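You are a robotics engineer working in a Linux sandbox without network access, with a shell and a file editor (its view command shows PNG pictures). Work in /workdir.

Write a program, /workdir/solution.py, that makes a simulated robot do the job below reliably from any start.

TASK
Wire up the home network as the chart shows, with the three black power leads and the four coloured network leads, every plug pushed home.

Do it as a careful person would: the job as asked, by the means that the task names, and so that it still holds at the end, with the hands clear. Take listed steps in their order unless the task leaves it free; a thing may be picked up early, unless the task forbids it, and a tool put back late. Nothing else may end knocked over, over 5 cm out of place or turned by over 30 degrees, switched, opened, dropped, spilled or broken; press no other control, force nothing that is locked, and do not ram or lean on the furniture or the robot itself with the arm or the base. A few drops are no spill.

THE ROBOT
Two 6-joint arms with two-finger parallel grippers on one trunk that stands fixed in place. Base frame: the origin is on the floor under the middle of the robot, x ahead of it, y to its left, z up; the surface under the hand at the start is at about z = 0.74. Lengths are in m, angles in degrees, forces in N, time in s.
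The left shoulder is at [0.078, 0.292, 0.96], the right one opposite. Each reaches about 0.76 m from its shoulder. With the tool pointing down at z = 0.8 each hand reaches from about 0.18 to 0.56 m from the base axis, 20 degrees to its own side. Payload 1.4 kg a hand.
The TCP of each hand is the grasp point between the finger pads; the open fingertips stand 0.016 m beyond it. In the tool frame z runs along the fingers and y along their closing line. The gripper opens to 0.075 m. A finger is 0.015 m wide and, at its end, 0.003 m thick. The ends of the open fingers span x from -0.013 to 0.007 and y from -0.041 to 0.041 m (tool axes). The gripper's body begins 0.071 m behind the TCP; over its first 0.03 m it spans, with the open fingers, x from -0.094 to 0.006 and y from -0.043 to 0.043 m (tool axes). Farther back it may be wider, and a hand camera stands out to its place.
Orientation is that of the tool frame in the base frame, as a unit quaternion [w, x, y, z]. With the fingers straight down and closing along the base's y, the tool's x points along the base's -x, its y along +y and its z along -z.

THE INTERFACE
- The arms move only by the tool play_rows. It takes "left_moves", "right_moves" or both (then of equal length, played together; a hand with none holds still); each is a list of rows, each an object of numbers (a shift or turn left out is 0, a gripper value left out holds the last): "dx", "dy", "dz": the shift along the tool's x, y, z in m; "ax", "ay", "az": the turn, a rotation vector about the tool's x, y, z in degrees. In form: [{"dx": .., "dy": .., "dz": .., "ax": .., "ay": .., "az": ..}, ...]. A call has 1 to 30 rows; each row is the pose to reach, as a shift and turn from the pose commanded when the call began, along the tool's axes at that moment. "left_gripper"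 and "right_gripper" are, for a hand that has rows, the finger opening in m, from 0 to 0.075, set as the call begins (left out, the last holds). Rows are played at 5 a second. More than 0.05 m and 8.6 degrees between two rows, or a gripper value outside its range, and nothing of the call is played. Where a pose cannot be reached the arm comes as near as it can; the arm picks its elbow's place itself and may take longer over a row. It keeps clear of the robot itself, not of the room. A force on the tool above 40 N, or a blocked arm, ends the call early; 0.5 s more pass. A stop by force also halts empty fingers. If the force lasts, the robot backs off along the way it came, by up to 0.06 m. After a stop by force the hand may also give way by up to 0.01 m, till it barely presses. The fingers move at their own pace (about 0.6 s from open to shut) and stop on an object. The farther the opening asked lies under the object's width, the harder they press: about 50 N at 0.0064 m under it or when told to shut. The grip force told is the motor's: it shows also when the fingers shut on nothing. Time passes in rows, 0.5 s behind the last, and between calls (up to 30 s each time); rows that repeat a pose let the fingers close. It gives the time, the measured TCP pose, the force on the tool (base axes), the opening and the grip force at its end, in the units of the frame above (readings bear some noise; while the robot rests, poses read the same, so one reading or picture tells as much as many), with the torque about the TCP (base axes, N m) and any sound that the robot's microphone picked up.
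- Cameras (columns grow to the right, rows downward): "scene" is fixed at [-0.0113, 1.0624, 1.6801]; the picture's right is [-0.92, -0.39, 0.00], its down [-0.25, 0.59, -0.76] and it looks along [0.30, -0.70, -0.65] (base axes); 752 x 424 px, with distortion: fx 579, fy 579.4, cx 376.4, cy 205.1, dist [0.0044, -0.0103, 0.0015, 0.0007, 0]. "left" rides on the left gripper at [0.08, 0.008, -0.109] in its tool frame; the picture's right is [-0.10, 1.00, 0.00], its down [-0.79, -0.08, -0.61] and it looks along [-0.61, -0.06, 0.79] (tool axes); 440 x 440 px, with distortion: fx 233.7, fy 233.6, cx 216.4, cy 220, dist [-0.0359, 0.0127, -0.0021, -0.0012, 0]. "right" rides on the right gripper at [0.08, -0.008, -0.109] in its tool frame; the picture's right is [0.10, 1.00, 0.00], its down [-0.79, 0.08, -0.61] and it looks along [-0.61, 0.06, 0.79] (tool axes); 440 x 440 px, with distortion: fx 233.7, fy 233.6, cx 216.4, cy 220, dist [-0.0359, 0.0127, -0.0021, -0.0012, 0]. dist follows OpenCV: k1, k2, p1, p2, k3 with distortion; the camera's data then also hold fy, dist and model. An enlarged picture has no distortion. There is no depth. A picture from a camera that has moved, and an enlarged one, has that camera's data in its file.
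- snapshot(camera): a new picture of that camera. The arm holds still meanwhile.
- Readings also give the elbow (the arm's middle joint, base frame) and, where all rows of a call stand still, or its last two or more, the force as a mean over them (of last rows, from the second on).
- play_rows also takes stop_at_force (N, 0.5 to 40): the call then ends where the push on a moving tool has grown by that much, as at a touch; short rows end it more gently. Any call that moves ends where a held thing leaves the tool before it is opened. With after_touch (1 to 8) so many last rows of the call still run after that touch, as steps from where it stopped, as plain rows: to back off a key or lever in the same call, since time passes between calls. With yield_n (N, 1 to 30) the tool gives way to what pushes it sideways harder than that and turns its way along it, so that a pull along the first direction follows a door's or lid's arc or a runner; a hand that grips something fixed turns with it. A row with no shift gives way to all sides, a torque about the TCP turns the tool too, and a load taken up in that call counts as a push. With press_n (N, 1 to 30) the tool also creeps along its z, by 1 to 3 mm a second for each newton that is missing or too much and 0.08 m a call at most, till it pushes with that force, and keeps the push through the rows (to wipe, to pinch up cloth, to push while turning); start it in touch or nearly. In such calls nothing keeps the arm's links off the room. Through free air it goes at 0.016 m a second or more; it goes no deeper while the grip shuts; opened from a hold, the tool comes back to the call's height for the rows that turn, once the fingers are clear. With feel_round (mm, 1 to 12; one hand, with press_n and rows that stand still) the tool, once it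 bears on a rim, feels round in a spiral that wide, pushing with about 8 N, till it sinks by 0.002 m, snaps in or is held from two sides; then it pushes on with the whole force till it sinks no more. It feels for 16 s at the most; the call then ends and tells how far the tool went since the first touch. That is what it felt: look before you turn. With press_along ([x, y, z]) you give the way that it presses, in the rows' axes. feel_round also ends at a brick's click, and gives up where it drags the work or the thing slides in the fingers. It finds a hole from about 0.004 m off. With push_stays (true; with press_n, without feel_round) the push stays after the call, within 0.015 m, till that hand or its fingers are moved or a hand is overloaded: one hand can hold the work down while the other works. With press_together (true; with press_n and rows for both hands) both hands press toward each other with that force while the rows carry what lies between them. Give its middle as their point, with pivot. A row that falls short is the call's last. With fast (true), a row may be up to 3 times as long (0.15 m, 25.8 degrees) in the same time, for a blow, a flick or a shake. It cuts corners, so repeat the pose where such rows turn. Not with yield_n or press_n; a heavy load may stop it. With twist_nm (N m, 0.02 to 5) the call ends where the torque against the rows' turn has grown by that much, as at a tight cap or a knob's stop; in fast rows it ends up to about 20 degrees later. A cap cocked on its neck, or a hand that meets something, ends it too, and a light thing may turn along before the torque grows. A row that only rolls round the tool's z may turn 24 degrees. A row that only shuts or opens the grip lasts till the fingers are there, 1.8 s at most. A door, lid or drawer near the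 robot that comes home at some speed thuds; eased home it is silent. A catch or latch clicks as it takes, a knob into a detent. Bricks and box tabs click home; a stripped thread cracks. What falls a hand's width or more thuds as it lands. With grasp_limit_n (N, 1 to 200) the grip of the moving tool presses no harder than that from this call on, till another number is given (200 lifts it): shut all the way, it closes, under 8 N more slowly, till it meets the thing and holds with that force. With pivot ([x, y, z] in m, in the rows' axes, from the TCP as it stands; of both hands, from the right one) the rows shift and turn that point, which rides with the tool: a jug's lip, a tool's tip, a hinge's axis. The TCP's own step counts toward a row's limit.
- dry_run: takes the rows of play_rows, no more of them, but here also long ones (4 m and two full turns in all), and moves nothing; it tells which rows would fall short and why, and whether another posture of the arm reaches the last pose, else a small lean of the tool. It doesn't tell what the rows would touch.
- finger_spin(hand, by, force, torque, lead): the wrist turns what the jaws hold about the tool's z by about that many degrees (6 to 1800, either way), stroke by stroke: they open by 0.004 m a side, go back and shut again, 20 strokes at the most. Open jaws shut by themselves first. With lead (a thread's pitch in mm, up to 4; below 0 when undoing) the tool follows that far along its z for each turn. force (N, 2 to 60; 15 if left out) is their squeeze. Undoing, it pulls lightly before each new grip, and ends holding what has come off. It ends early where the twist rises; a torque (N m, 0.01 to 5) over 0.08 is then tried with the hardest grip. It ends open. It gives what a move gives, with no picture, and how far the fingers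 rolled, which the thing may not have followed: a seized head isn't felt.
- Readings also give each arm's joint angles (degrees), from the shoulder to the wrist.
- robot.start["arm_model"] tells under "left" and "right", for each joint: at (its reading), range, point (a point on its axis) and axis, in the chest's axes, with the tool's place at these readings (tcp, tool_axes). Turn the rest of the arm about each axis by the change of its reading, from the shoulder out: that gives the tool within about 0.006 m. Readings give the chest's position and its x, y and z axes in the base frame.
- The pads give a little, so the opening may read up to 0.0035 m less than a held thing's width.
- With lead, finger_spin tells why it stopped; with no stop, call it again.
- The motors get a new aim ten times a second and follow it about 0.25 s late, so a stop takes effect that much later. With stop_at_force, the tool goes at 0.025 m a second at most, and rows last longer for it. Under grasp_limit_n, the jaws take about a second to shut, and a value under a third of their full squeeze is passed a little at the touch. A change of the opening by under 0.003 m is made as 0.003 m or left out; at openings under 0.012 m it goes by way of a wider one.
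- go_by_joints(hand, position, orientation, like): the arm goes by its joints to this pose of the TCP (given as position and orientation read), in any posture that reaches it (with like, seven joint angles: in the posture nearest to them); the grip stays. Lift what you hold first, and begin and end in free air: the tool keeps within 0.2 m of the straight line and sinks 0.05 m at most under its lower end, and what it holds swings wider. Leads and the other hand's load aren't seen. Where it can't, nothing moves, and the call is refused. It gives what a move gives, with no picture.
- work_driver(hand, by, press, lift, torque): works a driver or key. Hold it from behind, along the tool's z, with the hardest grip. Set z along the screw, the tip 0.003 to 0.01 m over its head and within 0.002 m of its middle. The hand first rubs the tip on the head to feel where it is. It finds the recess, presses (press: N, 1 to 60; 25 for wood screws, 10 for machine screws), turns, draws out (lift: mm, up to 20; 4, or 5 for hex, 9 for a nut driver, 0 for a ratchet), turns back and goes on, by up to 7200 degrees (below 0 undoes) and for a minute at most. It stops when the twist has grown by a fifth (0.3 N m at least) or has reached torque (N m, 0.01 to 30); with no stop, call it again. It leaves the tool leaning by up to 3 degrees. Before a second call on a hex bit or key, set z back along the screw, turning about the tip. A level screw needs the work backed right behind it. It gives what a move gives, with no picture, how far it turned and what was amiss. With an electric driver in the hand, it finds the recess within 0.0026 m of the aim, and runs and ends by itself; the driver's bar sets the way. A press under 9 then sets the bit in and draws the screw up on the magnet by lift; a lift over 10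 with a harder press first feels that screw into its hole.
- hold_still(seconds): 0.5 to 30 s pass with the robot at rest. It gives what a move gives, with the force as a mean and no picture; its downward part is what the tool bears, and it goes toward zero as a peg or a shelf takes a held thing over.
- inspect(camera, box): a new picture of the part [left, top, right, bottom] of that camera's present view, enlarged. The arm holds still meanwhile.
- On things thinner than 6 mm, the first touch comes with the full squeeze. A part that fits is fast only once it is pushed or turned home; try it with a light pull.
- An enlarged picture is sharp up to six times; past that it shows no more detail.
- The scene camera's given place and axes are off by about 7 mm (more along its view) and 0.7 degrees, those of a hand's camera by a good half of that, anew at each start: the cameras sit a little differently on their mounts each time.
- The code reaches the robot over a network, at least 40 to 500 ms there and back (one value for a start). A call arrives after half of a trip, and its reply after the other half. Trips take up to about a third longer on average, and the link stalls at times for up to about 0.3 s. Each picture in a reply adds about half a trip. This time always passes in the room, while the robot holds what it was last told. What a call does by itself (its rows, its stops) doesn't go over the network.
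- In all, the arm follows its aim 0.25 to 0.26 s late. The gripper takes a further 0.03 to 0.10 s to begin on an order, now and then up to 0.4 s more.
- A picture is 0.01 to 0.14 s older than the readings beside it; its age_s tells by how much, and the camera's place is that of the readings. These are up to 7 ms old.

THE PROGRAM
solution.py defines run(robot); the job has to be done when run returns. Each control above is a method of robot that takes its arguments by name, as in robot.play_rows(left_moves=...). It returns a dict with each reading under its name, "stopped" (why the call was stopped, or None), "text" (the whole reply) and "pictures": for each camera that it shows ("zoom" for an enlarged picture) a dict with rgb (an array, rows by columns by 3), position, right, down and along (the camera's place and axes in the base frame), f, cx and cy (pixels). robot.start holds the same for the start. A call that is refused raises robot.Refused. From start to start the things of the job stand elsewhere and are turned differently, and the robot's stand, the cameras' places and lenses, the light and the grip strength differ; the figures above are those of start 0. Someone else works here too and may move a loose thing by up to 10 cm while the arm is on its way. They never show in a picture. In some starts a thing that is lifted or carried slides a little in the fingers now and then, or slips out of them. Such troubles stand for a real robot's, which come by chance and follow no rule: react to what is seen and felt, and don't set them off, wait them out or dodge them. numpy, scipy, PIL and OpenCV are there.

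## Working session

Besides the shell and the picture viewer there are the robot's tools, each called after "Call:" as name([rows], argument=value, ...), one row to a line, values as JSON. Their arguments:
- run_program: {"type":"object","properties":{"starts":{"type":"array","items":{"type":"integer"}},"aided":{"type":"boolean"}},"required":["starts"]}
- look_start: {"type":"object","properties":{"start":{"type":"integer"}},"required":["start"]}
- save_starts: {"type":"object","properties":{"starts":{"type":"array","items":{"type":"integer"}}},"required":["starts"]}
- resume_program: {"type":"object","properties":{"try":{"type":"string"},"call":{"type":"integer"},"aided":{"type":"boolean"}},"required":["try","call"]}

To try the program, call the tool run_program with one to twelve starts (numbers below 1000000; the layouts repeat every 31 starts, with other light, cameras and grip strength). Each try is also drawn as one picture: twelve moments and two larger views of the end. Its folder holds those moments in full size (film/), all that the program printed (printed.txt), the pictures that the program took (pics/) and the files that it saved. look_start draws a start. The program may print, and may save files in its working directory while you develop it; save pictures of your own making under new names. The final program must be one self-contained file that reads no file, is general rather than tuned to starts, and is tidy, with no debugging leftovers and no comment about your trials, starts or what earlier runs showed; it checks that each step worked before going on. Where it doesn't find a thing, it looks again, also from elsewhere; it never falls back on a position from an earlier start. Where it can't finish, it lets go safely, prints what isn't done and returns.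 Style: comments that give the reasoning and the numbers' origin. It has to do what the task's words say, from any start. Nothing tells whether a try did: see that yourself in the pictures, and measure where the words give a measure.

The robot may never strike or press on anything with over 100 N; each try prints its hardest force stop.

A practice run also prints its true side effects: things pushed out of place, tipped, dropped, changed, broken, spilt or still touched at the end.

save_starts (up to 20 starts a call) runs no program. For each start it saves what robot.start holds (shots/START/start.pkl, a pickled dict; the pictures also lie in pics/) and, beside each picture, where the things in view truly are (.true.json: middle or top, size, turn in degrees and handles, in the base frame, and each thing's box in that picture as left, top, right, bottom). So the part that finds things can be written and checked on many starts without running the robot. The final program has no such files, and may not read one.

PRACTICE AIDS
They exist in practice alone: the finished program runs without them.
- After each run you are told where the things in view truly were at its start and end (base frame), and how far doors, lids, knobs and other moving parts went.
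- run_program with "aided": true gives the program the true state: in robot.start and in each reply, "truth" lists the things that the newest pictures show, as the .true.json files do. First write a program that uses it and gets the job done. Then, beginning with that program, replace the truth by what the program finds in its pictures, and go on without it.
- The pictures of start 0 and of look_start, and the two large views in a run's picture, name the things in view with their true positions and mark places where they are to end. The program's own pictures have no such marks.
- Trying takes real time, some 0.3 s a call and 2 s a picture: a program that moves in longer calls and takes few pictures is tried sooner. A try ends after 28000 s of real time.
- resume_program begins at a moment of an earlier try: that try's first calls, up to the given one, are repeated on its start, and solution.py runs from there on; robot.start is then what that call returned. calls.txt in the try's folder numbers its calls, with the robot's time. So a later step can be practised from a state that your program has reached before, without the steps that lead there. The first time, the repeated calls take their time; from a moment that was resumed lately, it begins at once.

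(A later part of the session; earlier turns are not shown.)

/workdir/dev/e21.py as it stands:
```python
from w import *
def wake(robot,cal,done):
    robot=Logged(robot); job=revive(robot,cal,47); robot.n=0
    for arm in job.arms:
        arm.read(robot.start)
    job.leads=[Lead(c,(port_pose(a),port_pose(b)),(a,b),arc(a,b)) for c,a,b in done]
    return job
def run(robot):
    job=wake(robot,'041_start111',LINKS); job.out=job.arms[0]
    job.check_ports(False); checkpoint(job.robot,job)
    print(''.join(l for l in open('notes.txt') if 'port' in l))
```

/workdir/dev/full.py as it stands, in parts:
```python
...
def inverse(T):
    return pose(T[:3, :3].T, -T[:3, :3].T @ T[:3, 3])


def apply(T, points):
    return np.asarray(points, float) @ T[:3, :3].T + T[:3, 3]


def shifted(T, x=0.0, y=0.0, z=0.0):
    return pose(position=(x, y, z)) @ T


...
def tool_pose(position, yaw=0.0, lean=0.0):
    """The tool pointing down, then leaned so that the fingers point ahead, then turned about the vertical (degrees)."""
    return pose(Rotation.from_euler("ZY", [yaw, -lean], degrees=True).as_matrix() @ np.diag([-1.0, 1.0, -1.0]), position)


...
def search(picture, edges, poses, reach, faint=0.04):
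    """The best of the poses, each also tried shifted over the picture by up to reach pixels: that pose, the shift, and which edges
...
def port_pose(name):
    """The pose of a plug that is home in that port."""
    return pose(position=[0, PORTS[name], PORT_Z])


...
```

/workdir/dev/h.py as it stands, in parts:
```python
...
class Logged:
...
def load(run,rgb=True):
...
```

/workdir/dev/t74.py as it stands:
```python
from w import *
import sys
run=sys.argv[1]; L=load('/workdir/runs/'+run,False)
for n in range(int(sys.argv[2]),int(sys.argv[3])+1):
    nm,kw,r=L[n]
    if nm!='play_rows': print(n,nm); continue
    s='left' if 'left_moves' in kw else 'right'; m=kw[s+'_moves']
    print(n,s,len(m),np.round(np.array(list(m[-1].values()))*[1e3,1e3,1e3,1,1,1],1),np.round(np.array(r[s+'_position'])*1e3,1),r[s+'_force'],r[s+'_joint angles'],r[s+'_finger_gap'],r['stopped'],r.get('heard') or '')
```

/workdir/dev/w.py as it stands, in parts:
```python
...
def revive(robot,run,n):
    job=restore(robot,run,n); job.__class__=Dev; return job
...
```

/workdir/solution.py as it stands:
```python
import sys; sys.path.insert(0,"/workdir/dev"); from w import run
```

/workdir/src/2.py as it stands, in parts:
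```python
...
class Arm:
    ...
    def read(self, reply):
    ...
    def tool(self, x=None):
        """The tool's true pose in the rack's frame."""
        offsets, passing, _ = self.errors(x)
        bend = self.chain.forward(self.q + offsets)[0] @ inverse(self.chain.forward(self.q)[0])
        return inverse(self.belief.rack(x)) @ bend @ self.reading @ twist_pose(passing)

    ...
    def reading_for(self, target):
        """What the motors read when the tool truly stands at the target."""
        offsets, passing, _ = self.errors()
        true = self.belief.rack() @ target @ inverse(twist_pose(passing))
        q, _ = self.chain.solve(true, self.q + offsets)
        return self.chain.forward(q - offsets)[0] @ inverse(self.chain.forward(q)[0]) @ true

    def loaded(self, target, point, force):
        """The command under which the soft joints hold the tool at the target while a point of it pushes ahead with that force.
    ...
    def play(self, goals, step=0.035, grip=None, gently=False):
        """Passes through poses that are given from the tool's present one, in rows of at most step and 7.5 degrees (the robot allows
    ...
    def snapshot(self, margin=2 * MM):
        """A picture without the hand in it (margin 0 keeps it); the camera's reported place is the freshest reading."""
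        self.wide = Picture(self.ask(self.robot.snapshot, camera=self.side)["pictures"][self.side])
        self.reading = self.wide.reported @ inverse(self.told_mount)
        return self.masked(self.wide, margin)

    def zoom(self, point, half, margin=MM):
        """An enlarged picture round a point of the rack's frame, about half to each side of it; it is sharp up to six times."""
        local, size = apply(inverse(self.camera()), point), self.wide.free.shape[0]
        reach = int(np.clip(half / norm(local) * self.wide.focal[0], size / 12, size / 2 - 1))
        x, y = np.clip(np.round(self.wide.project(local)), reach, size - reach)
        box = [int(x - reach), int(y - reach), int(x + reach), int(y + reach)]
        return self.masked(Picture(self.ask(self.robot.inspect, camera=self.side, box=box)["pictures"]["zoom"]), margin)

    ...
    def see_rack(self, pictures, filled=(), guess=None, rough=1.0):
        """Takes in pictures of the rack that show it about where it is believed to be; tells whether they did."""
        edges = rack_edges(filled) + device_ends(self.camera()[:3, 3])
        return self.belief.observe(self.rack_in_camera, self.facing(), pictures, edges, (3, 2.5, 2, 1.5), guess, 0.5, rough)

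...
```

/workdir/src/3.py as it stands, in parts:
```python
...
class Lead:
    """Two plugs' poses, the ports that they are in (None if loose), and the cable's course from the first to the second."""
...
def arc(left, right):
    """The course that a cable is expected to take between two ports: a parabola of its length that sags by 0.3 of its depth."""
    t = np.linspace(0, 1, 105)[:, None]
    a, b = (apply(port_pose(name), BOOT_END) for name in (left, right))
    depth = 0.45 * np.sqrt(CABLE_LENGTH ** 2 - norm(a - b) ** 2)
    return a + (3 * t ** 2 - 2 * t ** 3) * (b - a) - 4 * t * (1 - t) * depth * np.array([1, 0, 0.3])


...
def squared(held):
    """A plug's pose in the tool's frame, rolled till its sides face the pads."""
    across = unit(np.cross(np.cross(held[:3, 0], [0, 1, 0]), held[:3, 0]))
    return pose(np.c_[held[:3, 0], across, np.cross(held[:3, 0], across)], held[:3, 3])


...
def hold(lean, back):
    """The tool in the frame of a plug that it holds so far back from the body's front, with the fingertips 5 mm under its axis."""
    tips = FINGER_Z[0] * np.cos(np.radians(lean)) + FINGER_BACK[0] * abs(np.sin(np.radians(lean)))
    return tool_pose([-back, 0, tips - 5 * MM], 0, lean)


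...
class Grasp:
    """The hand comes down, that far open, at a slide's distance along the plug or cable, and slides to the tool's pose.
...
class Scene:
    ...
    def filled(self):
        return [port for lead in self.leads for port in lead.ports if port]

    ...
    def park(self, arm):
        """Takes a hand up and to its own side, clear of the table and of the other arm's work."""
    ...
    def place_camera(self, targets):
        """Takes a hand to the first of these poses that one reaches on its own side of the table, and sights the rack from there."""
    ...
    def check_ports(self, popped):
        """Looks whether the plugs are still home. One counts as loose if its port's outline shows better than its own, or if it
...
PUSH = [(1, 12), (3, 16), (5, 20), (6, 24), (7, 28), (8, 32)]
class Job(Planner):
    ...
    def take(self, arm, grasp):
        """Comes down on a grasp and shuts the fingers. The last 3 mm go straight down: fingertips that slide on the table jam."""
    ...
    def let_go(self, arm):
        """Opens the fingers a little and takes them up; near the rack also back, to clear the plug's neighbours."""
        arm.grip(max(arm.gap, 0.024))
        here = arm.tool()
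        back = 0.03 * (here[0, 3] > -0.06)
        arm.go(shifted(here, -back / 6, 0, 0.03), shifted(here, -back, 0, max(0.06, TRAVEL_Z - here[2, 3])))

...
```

```bash
cd /workdir; cat > dev/e24.py <<'EOF'
from e21 import *
def run(robot):
    job=wake(robot,'049_start192',LINKS) if False else None
    robot=Logged(robot); job=revive(robot,'049_start192',1011); robot.n=0
    for arm in job.arms: arm.read(robot.start)
    job.leads=[Lead(c,(port_pose(a),port_pose(b)),(a,b),arc(a,b)) for c,a,b in LINKS]
    job.out=None
    name='modem 9V'; port=port_pose(name)
    job.out=job.arms[0]
    arm=job.place_camera([tool_pose([-0.05, PORTS[name], 0.14], 0, 25)])
    print(arm.side)
    job.check_ports.__func__  
    pic=arm.zoom(apply(port,PLUG_MIDDLE),0.04)
    grasp=Grasp(shifted(port,-0.002),hold(35,0.025),0.024)
    arm.go(shifted(grasp.tool,-0.01,0,0.05),grip=0.024); arm.see_rack([arm.snapshot()],job.filled())
    job.take(arm,grasp); print('gap',arm.gap,arm.sounds)
    arm.held=inverse(arm.tool())@shifted(port,-0.002)
    held=squared(arm.held); command=arm.reading_for(arm.tool())
    for x,f in [(-1,8)]+PUSH[:5]:
        p=arm.loaded(shifted(port,x*MM)@inverse(held),held[:3,3],f); arm.play([inverse(command)@p]*3); command=p
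        print(x,f,arm.force,np.round(((arm.tool()@held)[:3,3]-port[:3,3])/MM,1),arm.sounds)
    arm.play([inverse(command) @ arm.loaded(shifted(port,x*MM)@inverse(held), held[:3, 3], share * 28) for x, share in ((2, 0.6), (2, 0.3), (2, 0), (2, 0))])
    job.let_go(arm); print(arm.sounds)
    job.place_camera([tool_pose([-0.05, PORTS[name], 0.14], 0, 25)]); arm.zoom(apply(port,PLUG_MIDDLE),0.04); job.park(arm)
EOF
echo 'import sys; sys.path.insert(0,"/workdir/dev"); from e24 import run' > solution.py; sed -n 135,150p src/3.py; sed -n 171,262p src/3.py; grep -n "def restore" -A14 dev/h.py
```

```text
    def __init__(self, frame, holding, gap, slide=0.0, price=0.0):
        self.holding, self.gap, self.slide, self.price = holding, gap, slide, price
        self.tool = above_table(frame @ holding)
        self.entry = shifted(self.tool, *(slide * unit(frame[:2, 0])))

    def cost(self, hard, soft):
        """Hard spots must not be met. A cable under the fingers as they come down is trapped; one met while sliding is pushed away
        unless it lies lengthwise; the wide parts higher up only brush a cable aside."""
        if any(intrusion(tool, self.gap, hard).any() for tool in (self.entry, self.tool)):
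            return np.inf
        down, there = intrusion(self.entry, self.gap, soft), intrusion(self.tool, self.gap, soft)
        lengthwise = 0.08 + (1 - (soft[:, 4:7] @ self.tool[:3, 1]) ** 2) ** 3
        weight = soft[:, 7] * (0.15 + 0.85 * ramp(apply(inverse(self.tool), soft[:, :3])[:, 2], -0.05, -0.015))
        return self.price + ((down + np.maximum(there - down, 0) * lengthwise) * weight).sum() / 0.05


    def __init__(self, robot):
        self.belief = Belief()
        self.arms = [Arm(robot, side, self.belief) for side in SIDES]
        self.out = None  # the arm that is over the table
        self.views, self.sweeps, self.leads = {}, 0, []
        self.ghosts = []  # plugs that were traced, but weren't there at a closer look

    def filled(self):
        return [port for lead in self.leads for port in lead.ports if port]

    def in_base(self, position, lean=0.0):
        return inverse(self.belief.rack()) @ tool_pose(position, 0, lean)

    def park(self, arm):
        """Takes a hand up and to its own side, clear of the table and of the other arm's work."""
        target = self.in_base([0.27, 0.43 * arm.sign, 0.98])
        try:
            arm.travel(target)
        except Trouble:
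            self.note("SWING")  #DEV
            arm.swing(target)

    def use(self, arm):
        """Only one arm at a time works over the table."""
        if self.out not in (None, arm):
            self.park(self.out)
        self.out = arm
        return arm

    def calibrate(self, arm):
        """Learns where the rack stands and how this arm and its camera err: from afar, from its own fingers over the bare table,
        then along the rack in postures that differ enough to tell the joints' offsets apart. Tells whether that worked."""
        for x, y, z, lean in ((0.33, 0.18, 0.91, 48), (0.33, 0.1, 0.93, 45), (0.33, 0.26, 0.97, 25)):
            self.use(arm).go(self.in_base([x, y * arm.sign, z], lean), grip=0.075)
            if arm.find_rack(rough=25):
                break
        else:
            return False
        arm.go(tool_pose([-0.17, 0.33 * arm.sign, 0.11]))
        fingers = views = 0
        for gap in (0.075, 0.045, 0.02):
            arm.grip(gap)
            fingers += arm.see_fingers()
        stops = ((-0.13, 0.11, 0, 40), (-0.09, 0.08, -20, 35), (-0.10, 0.10, 20, 20), (-0.07, 0.07, 0, 35), (-0.10, 0.07, 0, 35))
        for y, (x, z, yaw, lean) in zip(np.linspace(0.25 * arm.sign, -self.belief.x[1], 5), stops):
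            arm.go(tool_pose([x, y, z + 0.03 * (views == 0)], yaw * arm.sign, lean))
            views += arm.find_rack()
        self.note("calibrated", fingers, views, np.round(self.belief.x[:4], 3))  #DEV
        return fingers >= 2 and views >= 4

    def begin(self):
        for _ in range(3):
            try:
                for arm in self.arms:
                    self.park(arm)
                self.out = None
                if all(self.calibrate(arm) for arm in self.arms):
                    return
            except Trouble as trouble:
                print("Beginning anew:", trouble)
            self.belief.reset()
        raise Trouble("the rack wasn't found")

    def forget(self, low, high):
        """Things between these two places along the rack may have moved."""
        self.views = {k: view for k, view in self.views.items() if not low - 0.03 < STATIONS[k] < high + 0.03}
        for view in self.views.values():
            view.forget(low, high)

    def forget_all(self):
        """Anything may have moved; the next survey looks from other places, too."""
        self.views, self.sweeps = {}, self.sweeps + 1

    def place_camera(self, targets):
        """Takes a hand to the first of these poses that one reaches on its own side of the table, and sights the rack from there."""
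        for target in targets:
            for arm in sorted(self.arms, key=lambda arm: arm is not self.out):
                if arm.sign * (target[1, 3] + self.belief.x[1]) > -0.07 and arm.reaches(target):
                    self.use(arm).travel(target, grip=0.075)
                    arm.see_rack([arm.snapshot()], self.filled())
                    return arm
        return None

    def survey(self):
        """Takes the missing views of the table, from two places in turn, so that cables in all directions are seen in stereo."""
        missing = [k for k in range(len(STATIONS)) if k not in self.views]
        while missing:
            k = min(missing, key=lambda k: abs(STATIONS[k] - self.out.tool()[1, 3]) + 0.3 * (missing[0] < k < missing[-1]))
            missing.remove(k)
            places = [(-0.22, 0.21, 5), (-0.22, 0.2, 10)] * ((k + self.sweeps) % 2) + [(-0.12, 0.17, 22)]
            arm = self.place_camera([tool_pose([x, STATIONS[k], z], 0, lean) for x, z, lean in places])
            if arm:
69:def restore(robot,run,n):
70-    class U(pickle.Unpickler):
71-        def persistent_load(s,i): return robot
72-    if robot is not None: robot.n=n
73-    return U(open(f'/workdir/runs/{run}/ck_{n:04d}.pkl','rb')).load()
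```

Call:
resume_program(try="049_start192", call=1093)

```text
start 192: the program ran to its end; ended at 1720 s after 24 calls; force stops 0; side effects: none; picture: runs/050_start192/film.png
truly, at the start (base frame, m): network lead middle [0.405, 0.26, 0.763]; network plug middle [0.488, 0.324, 0.75], turned -142.0 degrees; network plug middle [0.506, 0.275, 0.748], turned 12.0 degrees; power lead middle [0.402, 0.29, 0.746]; power plug middle [0.491, 0.228, 0.747], turned -138.0 degrees; power plug middle [0.447, 0.194, 0.746], turned -138.0 degrees; power lead middle [0.383, 0.04, 0.743]; power plug middle [0.453, 0.119, 0.746], turned -55.0 degrees; power plug middle [0.485, 0.075, 0.746], turned -55.0 degrees; network lead middle [0.398, -0.008, 0.754]; network plug middle [0.503, 0.017, 0.746], turned -106.0 degrees; network plug middle [0.488, -0.035, 0.746], turned -106.0 degrees; power lead middle [0.306, -0.045, 0.743]; power plug middle [0.408, -0.014, 0.746], turned -85.0 degrees; power plug middle [0.411, -0.068, 0.746], turned -89.0 degrees; network lead middle [0.397, -0.266, 0.743]
truly, at the end (base frame, m): network lead middle [0.448, 0.218, 0.772]; network plug middle [0.546, 0.292, 0.785], turned -90.0 degrees; network plug middle [0.546, 0.151, 0.785], turned -90.0 degrees; power lead middle [0.467, 0.132, 0.777]; power plug middle [0.545, 0.014, 0.785], turned 90.0 degrees; power plug middle [0.545, 0.252, 0.785], turned 90.0 degrees; power lead middle [0.459, 0.083, 0.774]; power plug middle [0.545, 0.191, 0.785], turned -89.0 degrees; power plug middle [0.545, -0.024, 0.785], turned -90.0 degrees; network lead middle [0.467, -0.048, 0.78]; network plug middle [0.546, 0.069, 0.785], turned -89.0 degrees; network plug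 middle [0.546, -0.157, 0.785], turned -91.0 degrees; power lead middle [0.445, -0.095, 0.765]; power plug middle [0.544, -0.062, 0.785], turned -89.0 degrees; power plug middle [0.545, -0.119, 0.785], turned -90.0 degrees; network lead middle [0.448, -0.263, 0.768]
left
gap 0.0108 ['snap']
-1 8 [-8.9  0.  -0.1] [-0.7 -0.4  1.2] ['snap']
1 12 [-11.1   0.5  -1.6] [2.6 0.3 2.1] ['snap']
3 16 [-13.9  -0.4  -2.3] [3.7 1.  2.7] ['snap']
5 20 [-13.4   0.7  -0.4] [4.7 0.9 3. ] ['snap']
6 24 [-22.8   0.5   2.3] [5.5 0.9 3.1] ['snap']
7 28 [-22.6   0.3   4.9] [6.2 1.1 3.7] ['snap']
['snap']
```

```bash
cd /workdir/dev; python - <<'EOF'
from h import load
L=load('/workdir/runs/050_start192',rgb=False)
for i,(n,kw,r) in enumerate(L):
    t=r.get('text','')
    print(i,n,[l for l in t.split('\n') if 'sound' in l.lower() or 'hear' in l.lower() or 'snap ' in l.lower()], r.get('sound'), r.get('left_force'), r.get('left_finger_gap'))
EOF
grep -n "sounds" /workdir/src/*.py
```

```text
0 start [] None [-0.2, -0.3, -0.2] 0.0748
1 play_rows [] None [-2.6, -0.3, -0.6] 0.0748
2 snapshot [] None None None
3 inspect [] None None None
4 play_rows [] None [2.1, -0.7, -0.4] 0.024
5 snapshot [] None None None
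6 play_rows [] None [-0.2, -0.2, 2.4] 0.024
7 play_rows [] None [0.3, 0.5, 1.6] 0.024
8 play_rows [] None [-1.1, 0.5, 1.5] 0.024
9 play_rows [] None [-0.3, -0.6, 1.4] 0.024
10 play_rows [] None [0.3, -0.8, 1.7] 0.0108
11 play_rows [] None [-0.2, 0.4, 2.8] 0.0108
12 play_rows [] None [-8.9, 0.0, -0.1] 0.0108
13 play_rows [] None [-11.1, 0.5, -1.6] 0.0108
14 play_rows [] None [-13.9, -0.4, -2.3] 0.0108
15 play_rows [] None [-13.4, 0.7, -0.4] 0.0108
16 play_rows [] None [-22.8, 0.5, 2.3] 0.0108
17 play_rows [] None [-22.6, 0.3, 4.9] 0.0108
18 play_rows [] None [-4.6, -0.6, 8.9] 0.0108
19 play_rows [] None [-1.8, 0.3, 1.1] 0.0236
20 play_rows [] None [1.8, 0.2, -0.2] 0.0236
21 play_rows [] None [-0.7, -0.1, -1.0] 0.0752
22 snapshot [] None None None
23 inspect [] None None None
24 play_rows [] None [0.3, -0.6, -1.3] 0.0752
/workdir/src/2.py:125:        self.reading, self.wide, self.held, self.sounds = None, None, None, []
/workdir/src/2.py:135:            self.sounds.append(str(reply["heard"]))
/workdir/src/2.py:139:        return any(sound in text for text in self.sounds)
/workdir/src/3.py:759:            arm.sounds.clear()
/workdir/src/3.py:811:        arm.sounds = [sound for sound in arm.sounds if "snap" not in sound]
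/workdir/src/3.py:947:                        arm.sounds.clear()
```

```bash
cd /workdir; grep -n "#8[5-9][0-9] \|#9[0-1][0-9] " runs/049_start192/notes.txt | cut -c1-220; python dev/t74.py 049_start192 872 895 2>&1 | cut -c1-220
```

```text
147:#851   plug [-96.5 200.7   6.5][-34.9   0.4   0.7] hand [  8.6  -4.1 -80.3][-36.8  20.1  15.5] 0.83
148:#851 PLAN black modem 9V left 0.44 (-97,201,7|-35,0) other (-99,228,17|7,3)
149:#854   plug [-96.1 200.    6.5][-34.8  -0.3  -0.5] hand [  0.   -1.2 -85.8][-0.3  0.4 -0.6] 0.69
150:#857   plug [-96.  200.1   6.5][-34.8  -0.4  -0.7] hand [ -3.7  -2.8 -37.2][-0.2 -0.5 -1. ] 0.63
151:#857 grasp 0 0.022 0.012 0.216
152:#865 shut 0.0108 [ 1.  -0.1  0.5] [-0.9 -0.2  2.8]
153:#868   plug [-118.1  269.3   71.3][ -1.  -28.3   0.1] hand [-3.1  0.2 -0.1][0.2 2.1 0.1] 0.67
154:#881 push HOME 20 [-7.4, -1.1, -0.8] [[-3.1, 0.8, 0.0]] [6.1, 0.9, 2.1] [-15.8   0.3  -3.2]
155:#892 find black [(0.79)] 0.32
156:#892 PLAN black backup 9V None inf (-58,271,53|172,35) other (0,273,45|0,-0)
157:#892 shift 0.64 left [-91. 239.  43.] 0.26 [-142.  177.   18.]
158:#900 shut 0.002 [-0.8  0.4 -0.9] [ 1.  -0.4  0.6]
159:#902 laid 0.002
160:#913   plug [-51.3 166.1   4.4][ -1.9 -25.3  -2.8] hand [  8.5   1.6 -79. ][-0.8 -0.6 -2.4] 0.83
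161:#913 PLAN black backup 9V left 0.0 (-51,166,4|-2,-25) other (0,273,45|0,-0)
162:#916   plug [-50.9 165.6   3.7][ -1.9 -25.7  -3.1] hand [ 36.3  -3.1 -78.9][-0.6 -0.1 -3.1] 0.86
163:#919   plug [-50.9 165.9   3.9][ -2.  -26.   -3.9] hand [ 12.9   1.3 -34.7][-0.1 -0.4 -3.6] 0.91
164:#919 grasp 0 0.028 0.0 0.0
872 left 2 [-18.9  -1.   13.2   0.3  -0.8   0.7] [520.4 252.  806.1] [-2.3, 0.1, 0.2] [6.6, 31.7, 0.0, 111.6, -0.2, 93.5, 6.4] 0.0108 None 
873 snapshot
874 inspect
875 left 2 [ 0.1 -0.1  1.   0.1  0.4  0. ] [520.8 251.8 804.7] [-2.6, 0.1, 0.3] [6.5, 32.1, 0.0, 111.1, 0.3, 93.1, 6.3] 0.0108 None 
876 left 3 [-7.3  0.2  4.9 -0.1  0.1 -0. ] [526.5 250.8 804.3] [-4.4, 0.6, 1.3] [6.6, 33.5, 0.0, 108.3, 2.7, 93.3, 6.3] 0.0108 None 
877 left 3 [-14.3  -0.5   1.3   0.   -3.   -0.2] [527.9 250.7 805.1] [-4.4, -0.1, -0.9] [6.6, 33.5, 0.0, 108.2, 2.4, 93.4, 6.3] 0.0108 None 
878 left 3 [-16.   -0.5   2.8   0.   -3.   -0.2] [530.6 252.7 805.1] [-10.8, 0.4, 3.1] [6.3, 33.9, 0.0, 107.5, 2.6, 93.4, 6.2] 0.0108 None 
879 left 3 [-15.5  -0.5   2.5   0.   -3.   -0.2] [532.2 252.4 806.4] [-10.6, 1.4, -2.4] [6.4, 34.0, 0.0, 107.1, 2.9, 93.5, 6.1] 0.0108 None 
880 left 3 [-15.5  -0.4   2.7   0.   -3.   -0.2] [534.3 253.  806.6] [-15.3, 0.4, -0.6] [6.3, 34.3, 0.0, 106.3, 3.4, 93.5, 6.0] 0.0108 None 
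881 left 3 [-15.3  -0.5   2.8   0.   -3.   -0.3] [539.5 252.7 807.2] [-15.8, 0.3, -3.2] [6.3, 34.9, 0.0, 105.5, 2.9, 93.7, 6.0] 0.0108 None snap
882 left 4 [ 70.    3.  -19.1  -0.2  14.9   1.1] [535.4 251.2 804.4] [3.1, -0.4, 1.3] [6.5, 34.6, 0.0, 106.7, 2.2, 93.3, 6.1] 0.0108 None 
883 left 3 [0. 0. 0. 0. 0. 0.] [534.9 251.6 804.1] [0.9, -0.7, 0.4] [6.4, 34.6, 0.0, 106.7, 2.3, 93.3, 6.1] 0.0236 None 
884 left 4 [-11.   -1.1 -66.8   0.    0.   -0. ] [507.  250.6 864.5] [3.8, -0.3, -0.6] [7.0, 22.5, 0.0, 109.5, 11.7, 93.5, 6.2] 0.0236 None 
885 left 13 [  93.   -78.1 -173.3    0.7   28.1   -1.3] [328.4 174.1 950.2] [0.4, 0.2, -1.3] [22.6, 6.9, 0.0, 103.2, 61.9, 91.6, 23.9] 0.0748 None 
886 snapshot
887 left 8 [-98.1  81.8  47.9  -0.5 -17.3   0.6] [426.4 258.5 912.8] [3.2, -0.8, -0.3] [6.5, 9.5, 0.0, 110.7, 34.5, 92.1, 7.6] 0.0748 None 
888 snapshot
889 left 8 [ 68.6  83.1 -75.8  -1.1  16.7   0.6] [332.1 339.9 948.8] [1.7, 0.1, 1.4] [-8.0, 2.2, 0.0, 108.6, 60.2, 88.9, -6.5] 0.0748 None 
890 snapshot
891 left 8 [-91.6  82.8  49.4  -0.5 -16.4   0.7] [428.4 425.4 915.4] [-0.5, -0.6, 1.0] [-20.1, 14.3, 0.0, 104.1, 37.6, 82.3, -18.0] 0.0748 None 
892 snapshot
893 left 13 [   6.7 -210.4   86.5   -2.3   21.8  -20.1] [461.4 214.5 835.6] [-0.8, -0.2, 0.2] [8.9, 41.1, 0.0, 81.3, 53.8, 89.6, 29.1] 0.018 None 
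894 snapshot
895 left 2 [ 1.8  2.5 23.5 -0.1  0.3 -0.4] [461.5 215.6 811.8] [0.6, -0.1, 0.5] [8.7, 43.6, 0.0, 82.8, 50.4, 89.6, 29.1] 0.018 None 
```

```bash
cd /workdir; sed -n 1,134p src/3.py; sed -n 150,168p src/3.py; sed -n 404,445p src/3.py
```

```text
# ---------------------------------------------------------------------------------------------------------------------------------
# Leads as obstacles, and grasps. A spot of an obstacle is a row: point, radius, direction, and how bad it is to meet it.

def plug_spots(plug):
    """15 spots, 3 mm apart, from the boot to the nose."""
    x, radius = MM * np.arange(-33, 10, 3), MM * np.array([3, 4, 4, 5, 7, 7, 7, 7, 7, 7, 7, 6, 5, 5, 4])
    return np.c_[apply(plug, np.outer(x, [1, 0, 0])), radius, np.tile(plug[:3, 0], (len(x), 1)), np.ones(len(x))]


def cable_spots(course, anchored):
    """Close to a plug that is home a cable has no slack: pressing on it there pulls the plug out."""
    along = np.linspace(0, CABLE_LENGTH, len(course))
    harm = 1 + anchored[0] * (0.06 / (along + 0.015)) ** 2 + anchored[1] * (0.06 / (along[::-1] + 0.015)) ** 2
    return np.c_[course, np.full(len(course), 2.3 * MM), unit(np.gradient(course, axis=0)), harm]


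def rack_spots(filled):
    """Points and radii of what must not be touched: the board, the devices, the chart behind them, and the plugs that are home."""
    section = [(6, 8), (6, 17), (6, 26), (0, 35), (0, 45), (0, 55), (0, 63), (1, 70), (15, 70), (35, 70), (60, 70)]
    section += [(115, z) for z in range(80, 300, 20)]
    spots = [(x * MM, y, z * MM, 2 * MM) for x, z in section for y in np.arange(-BOARD_Y, BOARD_Y, 0.008)]
    return np.vstack([spots] + [plug_spots(port_pose(name))[:12, :4] for name in filled])


def near(spots, point, radius):
    return spots[norm(spots[:, :2] - point[:2]) < radius]


class Lead:
    """Two plugs' poses, the ports that they are in (None if loose), and the cable's course from the first to the second."""

    def __init__(self, colour, plugs, ports, course):
        self.colour, self.plugs, self.ports, self.course = colour, list(plugs), list(ports), course

    def spots(self, end=0):
        """135 spots from the nose of the plug at that end to the other's: the cable begins at 15 and has its middle at 67."""
        cable = cable_spots(self.course, [port is not None for port in self.ports])
        return np.vstack([plug_spots(self.plugs[0])[::-1], cable, plug_spots(self.plugs[1])])[::-1 if end else 1]

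    def side(self, end):
        """1 if the cable bends to the right from the plug at that end, else -1. The plugs' places don't tell: they may lie crossed."""
        links = np.diff(self.course, axis=0)
        yaw = np.unwrap(np.arctan2(links[:, 1], links[:, 0]))
        return 1 if (yaw[-1] > yaw[0]) == (end == 0) else -1

    def middle(self):
        return (self.plugs[0][:3, 3] + self.plugs[1][:3, 3]) / 2

    def span(self):
        y = self.spots()[:, 1]
        return y.min(), y.max()


def arc(left, right):
    """The course that a cable is expected to take between two ports: a parabola of its length that sags by 0.3 of its depth."""
    t = np.linspace(0, 1, 105)[:, None]
    a, b = (apply(port_pose(name), BOOT_END) for name in (left, right))
    depth = 0.45 * np.sqrt(CABLE_LENGTH ** 2 - norm(a - b) ** 2)
    return a + (3 * t ** 2 - 2 * t ** 3) * (b - a) - 4 * t * (1 - t) * depth * np.array([1, 0, 0.3])


def depth_in(course, points):
    """How far the deepest of some points lies inside the loop that a cable between two ports forms with the rack; negative outside."""
    loop = np.vstack([(0.02, course[0, 1]), course[:, :2], (0.02, course[-1, 1])]).astype(np.float32)
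    return max(cv2.pointPolygonTest(loop, (float(x), float(y)), True) for x, y, _ in np.atleast_2d(points))


def free_yaw(x, beside):
    """The yaw that the springy cable gives a plug that lies at x and so far beside its seated partner (a linear fit, good to 0.15)."""
    return np.sign(beside) * max(0, -0.44 - 9 * x + 3.7 * abs(beside))


def in_mouth(plug):
    """Whether a plug that isn't home still hangs in a port: its nose is 13 mm long at the most."""
    return plug[0, 3] > -0.014 and abs(plug[2, 3] - PORT_Z) < 0.006


def lying(plug):
    """A plug as it was seen from above, with its covariance. One that is low and level lies on the table, higher if on an edge."""
    yaw, pitch, roll = plug_angles(plug)
    if plug[2, 3] < 9 * MM and abs(pitch) < 0.15:
        plug = plug_pose(np.r_[apply(plug, PLUG_MIDDLE)[:2], (6.5 + 3 * abs(np.sin(2 * roll))) * MM], yaw, 0, roll)
    return plug, doubt(5, 4, 6, 3, 3, 1.2 + 0.1 * abs(plug[2, 3] / MM - 6) + 3 * abs(pitch))


def graspable(plug, colour):
    """The frame in which to grasp a plug. The pads square a plug that is rolled by a few degrees, but jam on its corners beyond that.
    A power plug goes in at any roll, so it may be held by its corners; its shadow makes it seem to lie farther back than it does."""
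    yaw, pitch, roll = plug_angles(plug)
    if colour == "black":
        return plug_pose(apply(plug, PLUG_MIDDLE + [2 * MM, 0, 0]), yaw, pitch)
    return plug_pose(apply(plug, PLUG_MIDDLE), yaw, pitch, np.sign(roll) * np.clip(abs(roll) - 0.1, 0, 0.7))


def squared(held):
    """A plug's pose in the tool's frame, rolled till its sides face the pads."""
    across = unit(np.cross(np.cross(held[:3, 0], [0, 1, 0]), held[:3, 0]))
    return pose(np.c_[held[:3, 0], across, np.cross(held[:3, 0], across)], held[:3, 3])


def intrusion(tool, gap, spots):
    """How far, sideways, each spot lies inside the hand, the room between the fingers included."""
    (x, y, z), radius = apply(inverse(tool), spots[:, :3]).T, spots[:, 3]
    front, back, out = (np.interp(-z, -HAND_Z, values) for values in (HAND_FRONT, HAND_BACK, HAND_OUT))
    within = np.minimum(np.minimum(x - front, back - x), HAND_Z[0] - z) + np.minimum(radius, 3 * MM)
    return ramp(within, -MM, MM) * np.maximum(gap / 2 + PAD + out + radius - np.abs(y), 0)


def above_table(tool):
    """The tool, raised if need be till the fingertips just clear the table."""
    tips = apply(tool, [(x, y, FINGER_Z[0]) for x in (FINGER_FRONT[0], FINGER_BACK[0]) for y in (-0.01, 0.01)])
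    return shifted(tool, z=max(0, 0.3 * MM - tips[:, 2].min()) * (tips[:, 0].max() > TABLE_EDGE - 0.012))


def hold(lean, back):
    """The tool in the frame of a plug that it holds so far back from the body's front, with the fingertips 5 mm under its axis."""
    tips = FINGER_Z[0] * np.cos(np.radians(lean)) + FINGER_BACK[0] * abs(np.sin(np.radians(lean)))
    return tool_pose([-back, 0, tips - 5 * MM], 0, lean)


# At a lean of 35 degrees the fingers' slanted front edge stands upright, 6 mm short of the device when the plug is home,
# and the camera still clears the table.
HOLD = hold(35, 0.022)


def pinch(lean, reverse):
    """The tool in the frame of a bit of cable that it takes between the very fingertips, which end 5 mm under it."""
    return pose(turn([0, 0, np.pi * reverse])) @ shifted(hold(lean, 0), -FINGER_Z[0] * np.sin(np.radians(lean)))


class Grasp:
    """The hand comes down, that far open, at a slide's distance along the plug or cable, and slides to the tool's pose.
    All prices and costs are on one scale, on which a cable straight across both fingers costs about 2."""


def plug_grasps(plug):
    """The grasps with which a plug can be pushed home; best is the plain one, 7 mm wider than the plug to each side.
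    A loose plug may also be taken askew, for the sake of reach: the pads turn it as they shut."""
    grasps = [Grasp(plug, holding, gap * MM, slide * MM, price + (28 - gap) * 0.02 + abs(slide) * 0.008)
              for holding, price in ((HOLD, 0), (hold(27, 0.024), 0.25)) for gap in (28, 22) for slide in (0, -12, 12, -22, 22)]
    for skew in () if in_mouth(plug) else (-0.22, 0.22, -0.42, 0.42):
        askew = nudge(plug, np.r_[0, 0, skew, 0, 0, 0], apply(plug, PLUG_MIDDLE))
        grasps.append(Grasp(askew, HOLD, 0.032, price=0.1 + 1.4 * abs(skew)))
    return grasps


# ---------------------------------------------------------------------------------------------------------------------------------
# Looking

STATIONS = np.linspace(-0.44, 0.44, 12)  # where the views of the table are taken; each spot shows in four or five of them


class Scene:
    def __init__(self, robot):
        super().__init__(robot)
        self.upright = {"black"}  # colours that need no turning over
        self.failures = []  # where a grasp ended in trouble
        self.laid = []  # where plugs were laid since one last went home
        self.cleared = Counter()  # how often each link's lead was moved out of the way
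        self.refusals = Counter()  # how often an arm has failed at a port
        self.setbacks = 0  # steps since the last progress

    def obstacles(self, lead, end, first, last):
        """All leads' spots but a stretch of one lead, counted from one of its ends."""
        others = [other.spots() for other in self.leads if other is not lead]
        return np.vstack([np.delete(lead.spots(end), slice(max(first, 0), last), 0)] + others)

    def penalty(self, grasp):
        """What has failed before at the same place is tried again only if nothing else offers."""
        return 0.5 * sum(norm(grasp.tool[:2, 3] - place[:2]) < 0.012 for place in self.failures)

    def tried(self, plug):
        """Likewise a place where a plug was laid to no avail."""
        return 0.4 * sum(norm(plug[:2, 3] - place[:2, 3]) < 0.03 for place in self.laid)

    def carriers(self, grasp, port, arms=None):
        """The arms that can both take a plug so and push it into the port, the nearer one first.
        The plug may come to sit otherwise in the fingers, so the port has to be reached with 0.02 to spare.
        An arm that has failed at a port comes second there, and isn't asked at all if the port is on the other arm's side."""
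        port_y, plug_y = PORTS[port] + self.belief.x[1], grasp.tool[1, 3] + self.belief.x[1]
        arms = arms or sorted((arm for arm in self.arms if arm.sign * port_y > 0 or not self.refusals[arm.side, port]),
                              key=lambda arm: 0.2 * self.refusals[arm.side, port] - arm.sign * (port_y + plug_y))
        poses = grasp.tool, shifted(grasp.entry, z=0.09), shifted(port_pose(port), 0.02) @ grasp.holding
        return (arm for arm in arms if arm.reaches(*poses))

    def best_grasp(self, lead, end, port, arms=None):
        """The least obstructed grasp of a plug by an arm that can also take it to the port."""
        plug = graspable(lead.plugs[end], lead.colour)
        hard, soft = near(rack_spots(self.filled()), plug[:3, 3], 0.2), near(self.obstacles(lead, end, 0, 37), plug[:3, 3], 0.12)
        for cost, grasp in sorted(((grasp.cost(hard, soft), grasp) for grasp in plug_grasps(plug)), key=lambda option: option[0]):
            arm = next(self.carriers(grasp, port, arms), None) if cost < np.inf else None
            if arm:
                return Move(lead, cost + self.penalty(grasp), arm, grasp, end=end, port=port)
        return Move(lead)
```

```bash
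cd /workdir; sed -n 112,290p src/2.py
```

```text
            limit = np.linalg.inv(noise ** 2 * np.eye(6) + information @ floor)
            self.update(H, limit @ information, limit @ (information + stiffness) @ twist)
        return good


class Arm:
    """One arm with its camera. Targets are true poses of the tool in the rack's frame; the belief turns them into readings."""

    def __init__(self, robot, side, belief):
        self.robot, self.side, self.belief = robot, side, belief
        self.sign, self.first = 1 if side == "left" else -1, 4 + 18 * SIDES.index(side)  # first: where its part of the state begins
        self.chain = Chain(robot.start["arm_model"][side], np.array(robot.start["chest position"]))
        self.posture = list(robot.start[side + "_joint angles"])
        self.reading, self.wide, self.held, self.sounds = None, None, None, []
        self.read(robot.start)
        self.told_mount = inverse(self.reading) @ Picture(robot.start["pictures"][side]).reported

    def ask(self, control, **arguments):
        try:
            reply = control(**arguments)
        except self.robot.Refused as refusal:
            raise Trouble(str(refusal)) from refusal
        if reply.get("heard"):
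            self.sounds.append(str(reply["heard"]))
        return reply

    def heard(self, sound):
        return any(sound in text for text in self.sounds)

    def read(self, reply):
        w, x, y, z = reply[self.side + "_orientation"]
        reading = pose(Rotation.from_quat([x, y, z, w]).as_matrix(), reply[self.side + "_position"])
        if self.reading is not None:
            moved = twist_between(reading, self.reading, self.reading[:3, 3])
            self.belief.fade(self.first + 6, np.exp(-norm(moved[3:]) / 0.25 - norm(moved[:3]) / 0.8))
        self.reading, self.q = reading, np.radians(reply[self.side + "_joint angles"])[JOINTS]
        self.gap, self.force = reply[self.side + "_finger_gap"], np.array(reply[self.side + "_force"])

    def errors(self, x=None):
        """This arm's part of a state: the joint offsets, the passing twist and the mount's twist."""
        return (self.belief.x if x is None else x)[self.first:self.first + 18].reshape(3, 6)

    def mount(self, x=None):
        """The camera's true pose in the tool's frame."""
        twist = self.errors(x)[2]
        return pose(position=twist[3:]) @ self.told_mount @ pose(turn(twist[:3]))

    def tool(self, x=None):
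        """The tool's true pose in the rack's frame."""
        offsets, passing, _ = self.errors(x)
        bend = self.chain.forward(self.q + offsets)[0] @ inverse(self.chain.forward(self.q)[0])
        return inverse(self.belief.rack(x)) @ bend @ self.reading @ twist_pose(passing)

    def camera(self, x=None):
        return self.tool(x) @ self.mount(x)

    def miss(self, target):
        return twist_between(self.tool(), target, target[:3, 3])

    def reading_for(self, target):
        """What the motors read when the tool truly stands at the target."""
        offsets, passing, _ = self.errors()
        true = self.belief.rack() @ target @ inverse(twist_pose(passing))
        q, _ = self.chain.solve(true, self.q + offsets)
        return self.chain.forward(q - offsets)[0] @ inverse(self.chain.forward(q)[0]) @ true

    def loaded(self, target, point, force):
        """The command under which the soft joints hold the tool at the target while a point of it pushes ahead with that force.
        Without this the wrist gives way and the plug jams askew in the port's mouth."""
        goal = self.reading_for(target)
        q, _ = self.chain.solve(goal @ inverse(self.reading) @ self.chain.forward(self.q)[0], self.q)
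        T, J = self.chain.forward(q)
        push = self.belief.rack()[:3, 0] * force
        give = J.T @ np.r_[np.cross(T[:3, :3] @ point, push), push] / JOINT_STIFFNESS
        return goal @ inverse(T) @ self.chain.forward(q + give)[0]

    def reaches(self, *targets):
        """Whether the arm can pass these poses one after the other, with 2 degrees and 5 mm to spare."""
        offsets, q = self.errors()[0], self.q
        for target in targets:
            q, solved = self.chain.solve(self.belief.rack() @ target, q + offsets)
            q = q - offsets
            if not solved or self.chain.room(q) < 0.04 or self.chain.clearance(q) < 0.005:
                return False
        return True

    def play(self, goals, step=0.035, grip=None, gently=False):
        """Passes through poses that are given from the tool's present one, in rows of at most step and 7.5 degrees (the robot allows
        0.05 and 8.6). gently ends the move at 20 N, which is just more than the joints' friction shows as."""
        poses = [np.eye(4)]
        for goal in goals:
            last = poses[-1]
            rotation, shift = turn_of(last[:3, :3].T @ goal[:3, :3]), goal[:3, 3] - last[:3, 3]
            count = int(max(norm(shift) / step, norm(rotation) / 0.13)) + 1
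            poses += [pose(last[:3, :3] @ turn(rotation * k / count), last[:3, 3] + shift * k / count) for k in range(1, count + 1)]
        for first in range(0, len(poses) - 1, 30):
            moves = [inverse(poses[first]) @ T for T in poses[first + 1:first + 31]]
            rows = [np.r_[T[:3, 3], np.degrees(turn_of(T[:3, :3]))].tolist() for T in moves]
            options = {self.side + "_moves": [dict(zip(("dx", "dy", "dz", "ax", "ay", "az"), row)) for row in rows]}
            if grip is not None:
                options[self.side + "_gripper"] = float(grip)
            if gently:
                options["stop_at_force"] = 20
            reply = self.ask(self.robot.play_rows, **options)
            self.read(reply)
            if reply["stopped"] or "out of reach" in reply["text"]:
                raise Trouble(reply["stopped"] or "the arm fell short of its aim")

    def grip(self, gap):
        self.play([np.eye(4)] * 3, grip=gap)

    def shut(self):
        """The second call lets the pads sink in before the opening is read."""
        self.grip(0)
        self.grip(0)

    def go(self, *targets, **options):
        """Through the targets; the last row is repeated, since the arm trails its aim."""
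        goals = [inverse(self.reading) @ self.reading_for(target) for target in targets]
        self.play(goals + goals[-1:], **options)

    def set_down(self, path):
        self.go(*path[:-1], step=0.015)
        self.go(path[-1], step=0.015, gently=True)

    def travel(self, target, **options):
        """To the target by way of the travelling height; the way bulges where the straight one can't be taken."""
        start, end = (shifted(T, z=max(0, TRAVEL_Z - T[2, 3])) for T in (self.tool(), target))
        twist = twist_between(end, start, start[:3, 3])
        ways = [[shifted(nudge(start, share * twist, start[:3, 3]), x, 0, z) for share in (0.2, 0.4, 0.6, 0.8)]
                for x, z in ((0, 0), (0.04, 0), (-0.04, 0), (0, 0.05), (0.08, 0.02))]
        self.go(start, *next((way for way in ways if self.reaches(*way)), []), end, target, **options)

    def swing(self, target):
        """To the target by the joints, in the posture that the arm began in."""
        goal = self.reading_for(target)
        orientation = np.roll(Rotation.from_matrix(goal[:3, :3]).as_quat(), 1).tolist()
        self.read(self.ask(self.robot.go_by_joints, hand=self.side, position=goal[:3, 3].tolist(), orientation=orientation,
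                           like=self.posture))

    def settle(self, target, tolerance, tries):
        """Friction makes small moves fall short or jump, so the miss (mm along the rack's axes) is taken out bit by bit.
        More than 12 N means that the fingers touch something."""
        for _ in range(tries):
            miss, tool = self.miss(target), self.tool()
            if (np.abs(miss[3:]) < MM * np.array(tolerance)).all() and np.abs(miss[:3]).max() < 0.03 or norm(self.force) > 12:
                break
            self.go(nudge(tool, -0.6 * miss, tool[:3, 3]))

    def masked(self, picture, margin):
        if margin:
            picture.hide([apply(inverse(self.mount()), solid) for solid in hand_solids(self.gap)], margin)
        return picture

    def snapshot(self, margin=2 * MM):
        """A picture without the hand in it (margin 0 keeps it); the camera's reported place is the freshest reading."""
        self.wide = Picture(self.ask(self.robot.snapshot, camera=self.side)["pictures"][self.side])
        self.reading = self.wide.reported @ inverse(self.told_mount)
        return self.masked(self.wide, margin)

    def zoom(self, point, half, margin=MM):
        """An enlarged picture round a point of the rack's frame, about half to each side of it; it is sharp up to six times."""
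        local, size = apply(inverse(self.camera()), point), self.wide.free.shape[0]
        reach = int(np.clip(half / norm(local) * self.wide.focal[0], size / 12, size / 2 - 1))
        x, y = np.clip(np.round(self.wide.project(local)), reach, size - reach)
        box = [int(x - reach), int(y - reach), int(x + reach), int(y + reach)]
        return self.masked(Picture(self.ask(self.robot.inspect, camera=self.side, box=box)["pictures"]["zoom"]), margin)

    def see_fingers(self):
        """Learns how the camera sits on its mount from where the fingers show; tells whether they were found."""
        def model(x):
            return inverse(self.mount(x))

        wide, edges, T = self.snapshot(0), finger_edges(self.gap), model(self.belief.x)
        about = T[:3, 3]
        best, shift, _ = search(wide, edges, [nudge(T, np.r_[0, 0, 0, about * k], about) for k in np.arange(-3, 4) * 0.02], 16)
        guess = nudge(best, np.r_[0, 0, 0, shift / wide.focal * best[2, 3], 0], about)
        guess = align([wide], edges, T, firmness(0.007, 0.004), about, [3, 2], guess)[0]
        pictures = [wide, self.zoom(apply(self.tool(), [0, 0, -0.008]), 0.052, 0)]
```

```bash
cd /workdir; cat runs/0[34]*_start*/notes.txt 2>/dev/null | grep " port " | python -c "
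import sys,re,collections
rows=[]
for l in sys.stdin:
    m=re.search(r'port (.+?) \[(.*?)\] ([\d.]+)(?: empty ([\d.]+))?',l)
    if m:
        v=[float(x) for x in m.group(2).split()]
        rows.append((v[0],float(m.group(3)),m.group(4),m.group(1)))
print(len(rows))
for r in sorted(rows)[:25]: print(r)
"; grep -n "#1[0-9]* \(TROUBLE\|push\|REGRIP\)\|TROUBLE" runs/049_start133/notes.txt | cut -c1-200 | head -30
```

```text
714
(-1.9, 0.91, '0.68', 'modem 9V')
(-1.6, 0.43, '0.28', 'router 12V')
(-1.5, 0.48, '0.28', 'router 12V')
(-1.5, 0.83, '0.39', 'router LAN2')
(-1.4, 0.44, '0.26', 'router 12V')
(-1.4, 0.88, '0.49', 'switch 3')
(-1.2, 0.89, '0.32', 'switch 3')
(-1.1, 0.82, '0.36', 'switch 2')
(-1.0, 0.83, '0.31', 'router LAN2')
(-0.9, 0.81, '0.25', 'modem 9V')
(-0.9, 0.89, '0.25', 'modem 9V')
(-0.8, 0.61, '0.28', 'backup 12V')
(-0.8, 0.69, '0.21', 'router 12V')
(-0.8, 0.89, '0.71', 'wall LOFT')
(-0.7, 0.81, '0.36', 'switch 2')
(-0.7, 0.89, '0.38', 'switch 3')
(-0.6, 0.88, '0.43', 'switch 3')
(-0.6, 0.88, '0.44', 'wall STUDY')
(-0.5, 0.52, '0.17', 'switch 5V')
(-0.5, 0.65, '0.16', 'router 12V')
(-0.5, 0.87, '0.46', 'switch 3')
(-0.5, 0.89, '0.42', 'wall LOFT')
(-0.4, 0.48, '0.17', 'backup 5V')
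(-0.4, 0.66, '0.29', 'backup 5V')
(-0.3, 0.8, '0.29', 'switch 1')
104:#616 TROUBLE stopped in row 3 (right hand): the arm was blocked; the commanded pose is now the measured
113:#683 TROUBLE stopped in row 3 (right hand): the arm was blocked; the commanded pose is now the measured
123:#752 TROUBLE stopped in row 3 (right hand): the arm was blocked; the commanded pose is now the measured
132:#820 TROUBLE stopped in row 3 (right hand): the arm was blocked; the commanded pose is now the measured
148:#912 TROUBLE stopped in row 3 (right hand): the arm was blocked; the commanded pose is now the measured
157:#979 TROUBLE stopped in row 3 (right hand): the arm was blocked; the commanded pose is now the measured
169:#1048 TROUBLE stopped in row 3 (right hand): the arm was blocked; the commanded pose is now the measured
178:#1110 push HOME 24 [-6.3, -0.1, -0.5] [[-1.4, -1.8, 0.5]] [8.4, -3.7, 3.0] [-19.6  -2.   -1.4]
193:#1194 TROUBLE stopped in row 3 (right hand): the arm was blocked; the commanded pose is now the measured
202:#1261 TROUBLE stopped in row 3 (right hand): the arm was blocked; the commanded pose is now the measured
211:#1332 TROUBLE stopped in row 3 (right hand): the arm was blocked; the commanded pose is now the measured
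220:#1399 TROUBLE stopped in row 3 (right hand): the arm was blocked; the commanded pose is now the measured
229:#1465 TROUBLE stopped in row 3 (right hand): the arm was blocked; the commanded pose is now the measured
238:#1529 push failed 28 [-10.2, -0.5, -0.9] [[-2.4, -0.8, 1.0]] [5.2, -3.0, 3.5] [-28.    0.2   5.6]
239:#1530 REGRIP
240:#1537 push HOME 16 [0.5, 0.0, 1.8] [] [2.9, -0.6, 2.2] [-13.2   0.   -3.3]
248:#1585 push HOME 20 [-7.4, -0.5, -0.4] [[-3.1, -1.6, 0.7]] [6.0, -2.6, 2.5] [-18.   -0.2   0.3]
257:#1635 push HOME 20 [-11.3, 0.2, -0.5] [[-3.1, 0.3, 1.4]] [4.8, 0.7, 3.2] [-18.8   2.7   0.5]
266:#1683 push HOME 20 [-8.7, 0.3, -0.3] [[-1.2, -0.7, 1.0]] [7.0, -2.6, 2.9] [-13.6   0.4  -4.6]
276:#1734 push HOME 16 [-8.4, 0.2, 0.3] [[-3.7, 0.6, 1.7]] [4.4, 0.2, 2.6] [-16.9   1.4   1.3]
286:#1779 push HOME 20 [-8.4, 0.0, 0.4] [[-3.7, 0.7, 1.6]] [5.7, 0.9, 3.2] [-11.3  -1.1   2. ]
294:#1829 push HOME 20 [-7.4, 0.1, -0.8] [[-2.5, 0.1, 0.7]] [6.6, 0.6, 2.6] [-11.3   0.7  -1. ]
302:#1879 push HOME 24 [-6.2, 0.5, 0.5] [[-2.2, 0.6, 1.3]] [8.1, 1.3, 3.5] [-19.6   2.6  -0.9]
311:#1934 push HOME 20 [-9.5, -0.3, -0.5] [[-1.7, 0.2, 0.5]] [6.9, 0.6, 2.3] [-11.2   0.3   0. ]
320:#1980 push HOME 20 [-8.7, -0.2, -0.3] [[-1.3, -0.9, 0.5]] [7.0, -0.6, 2.5] [-14.1   0.8  -4.4]
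```

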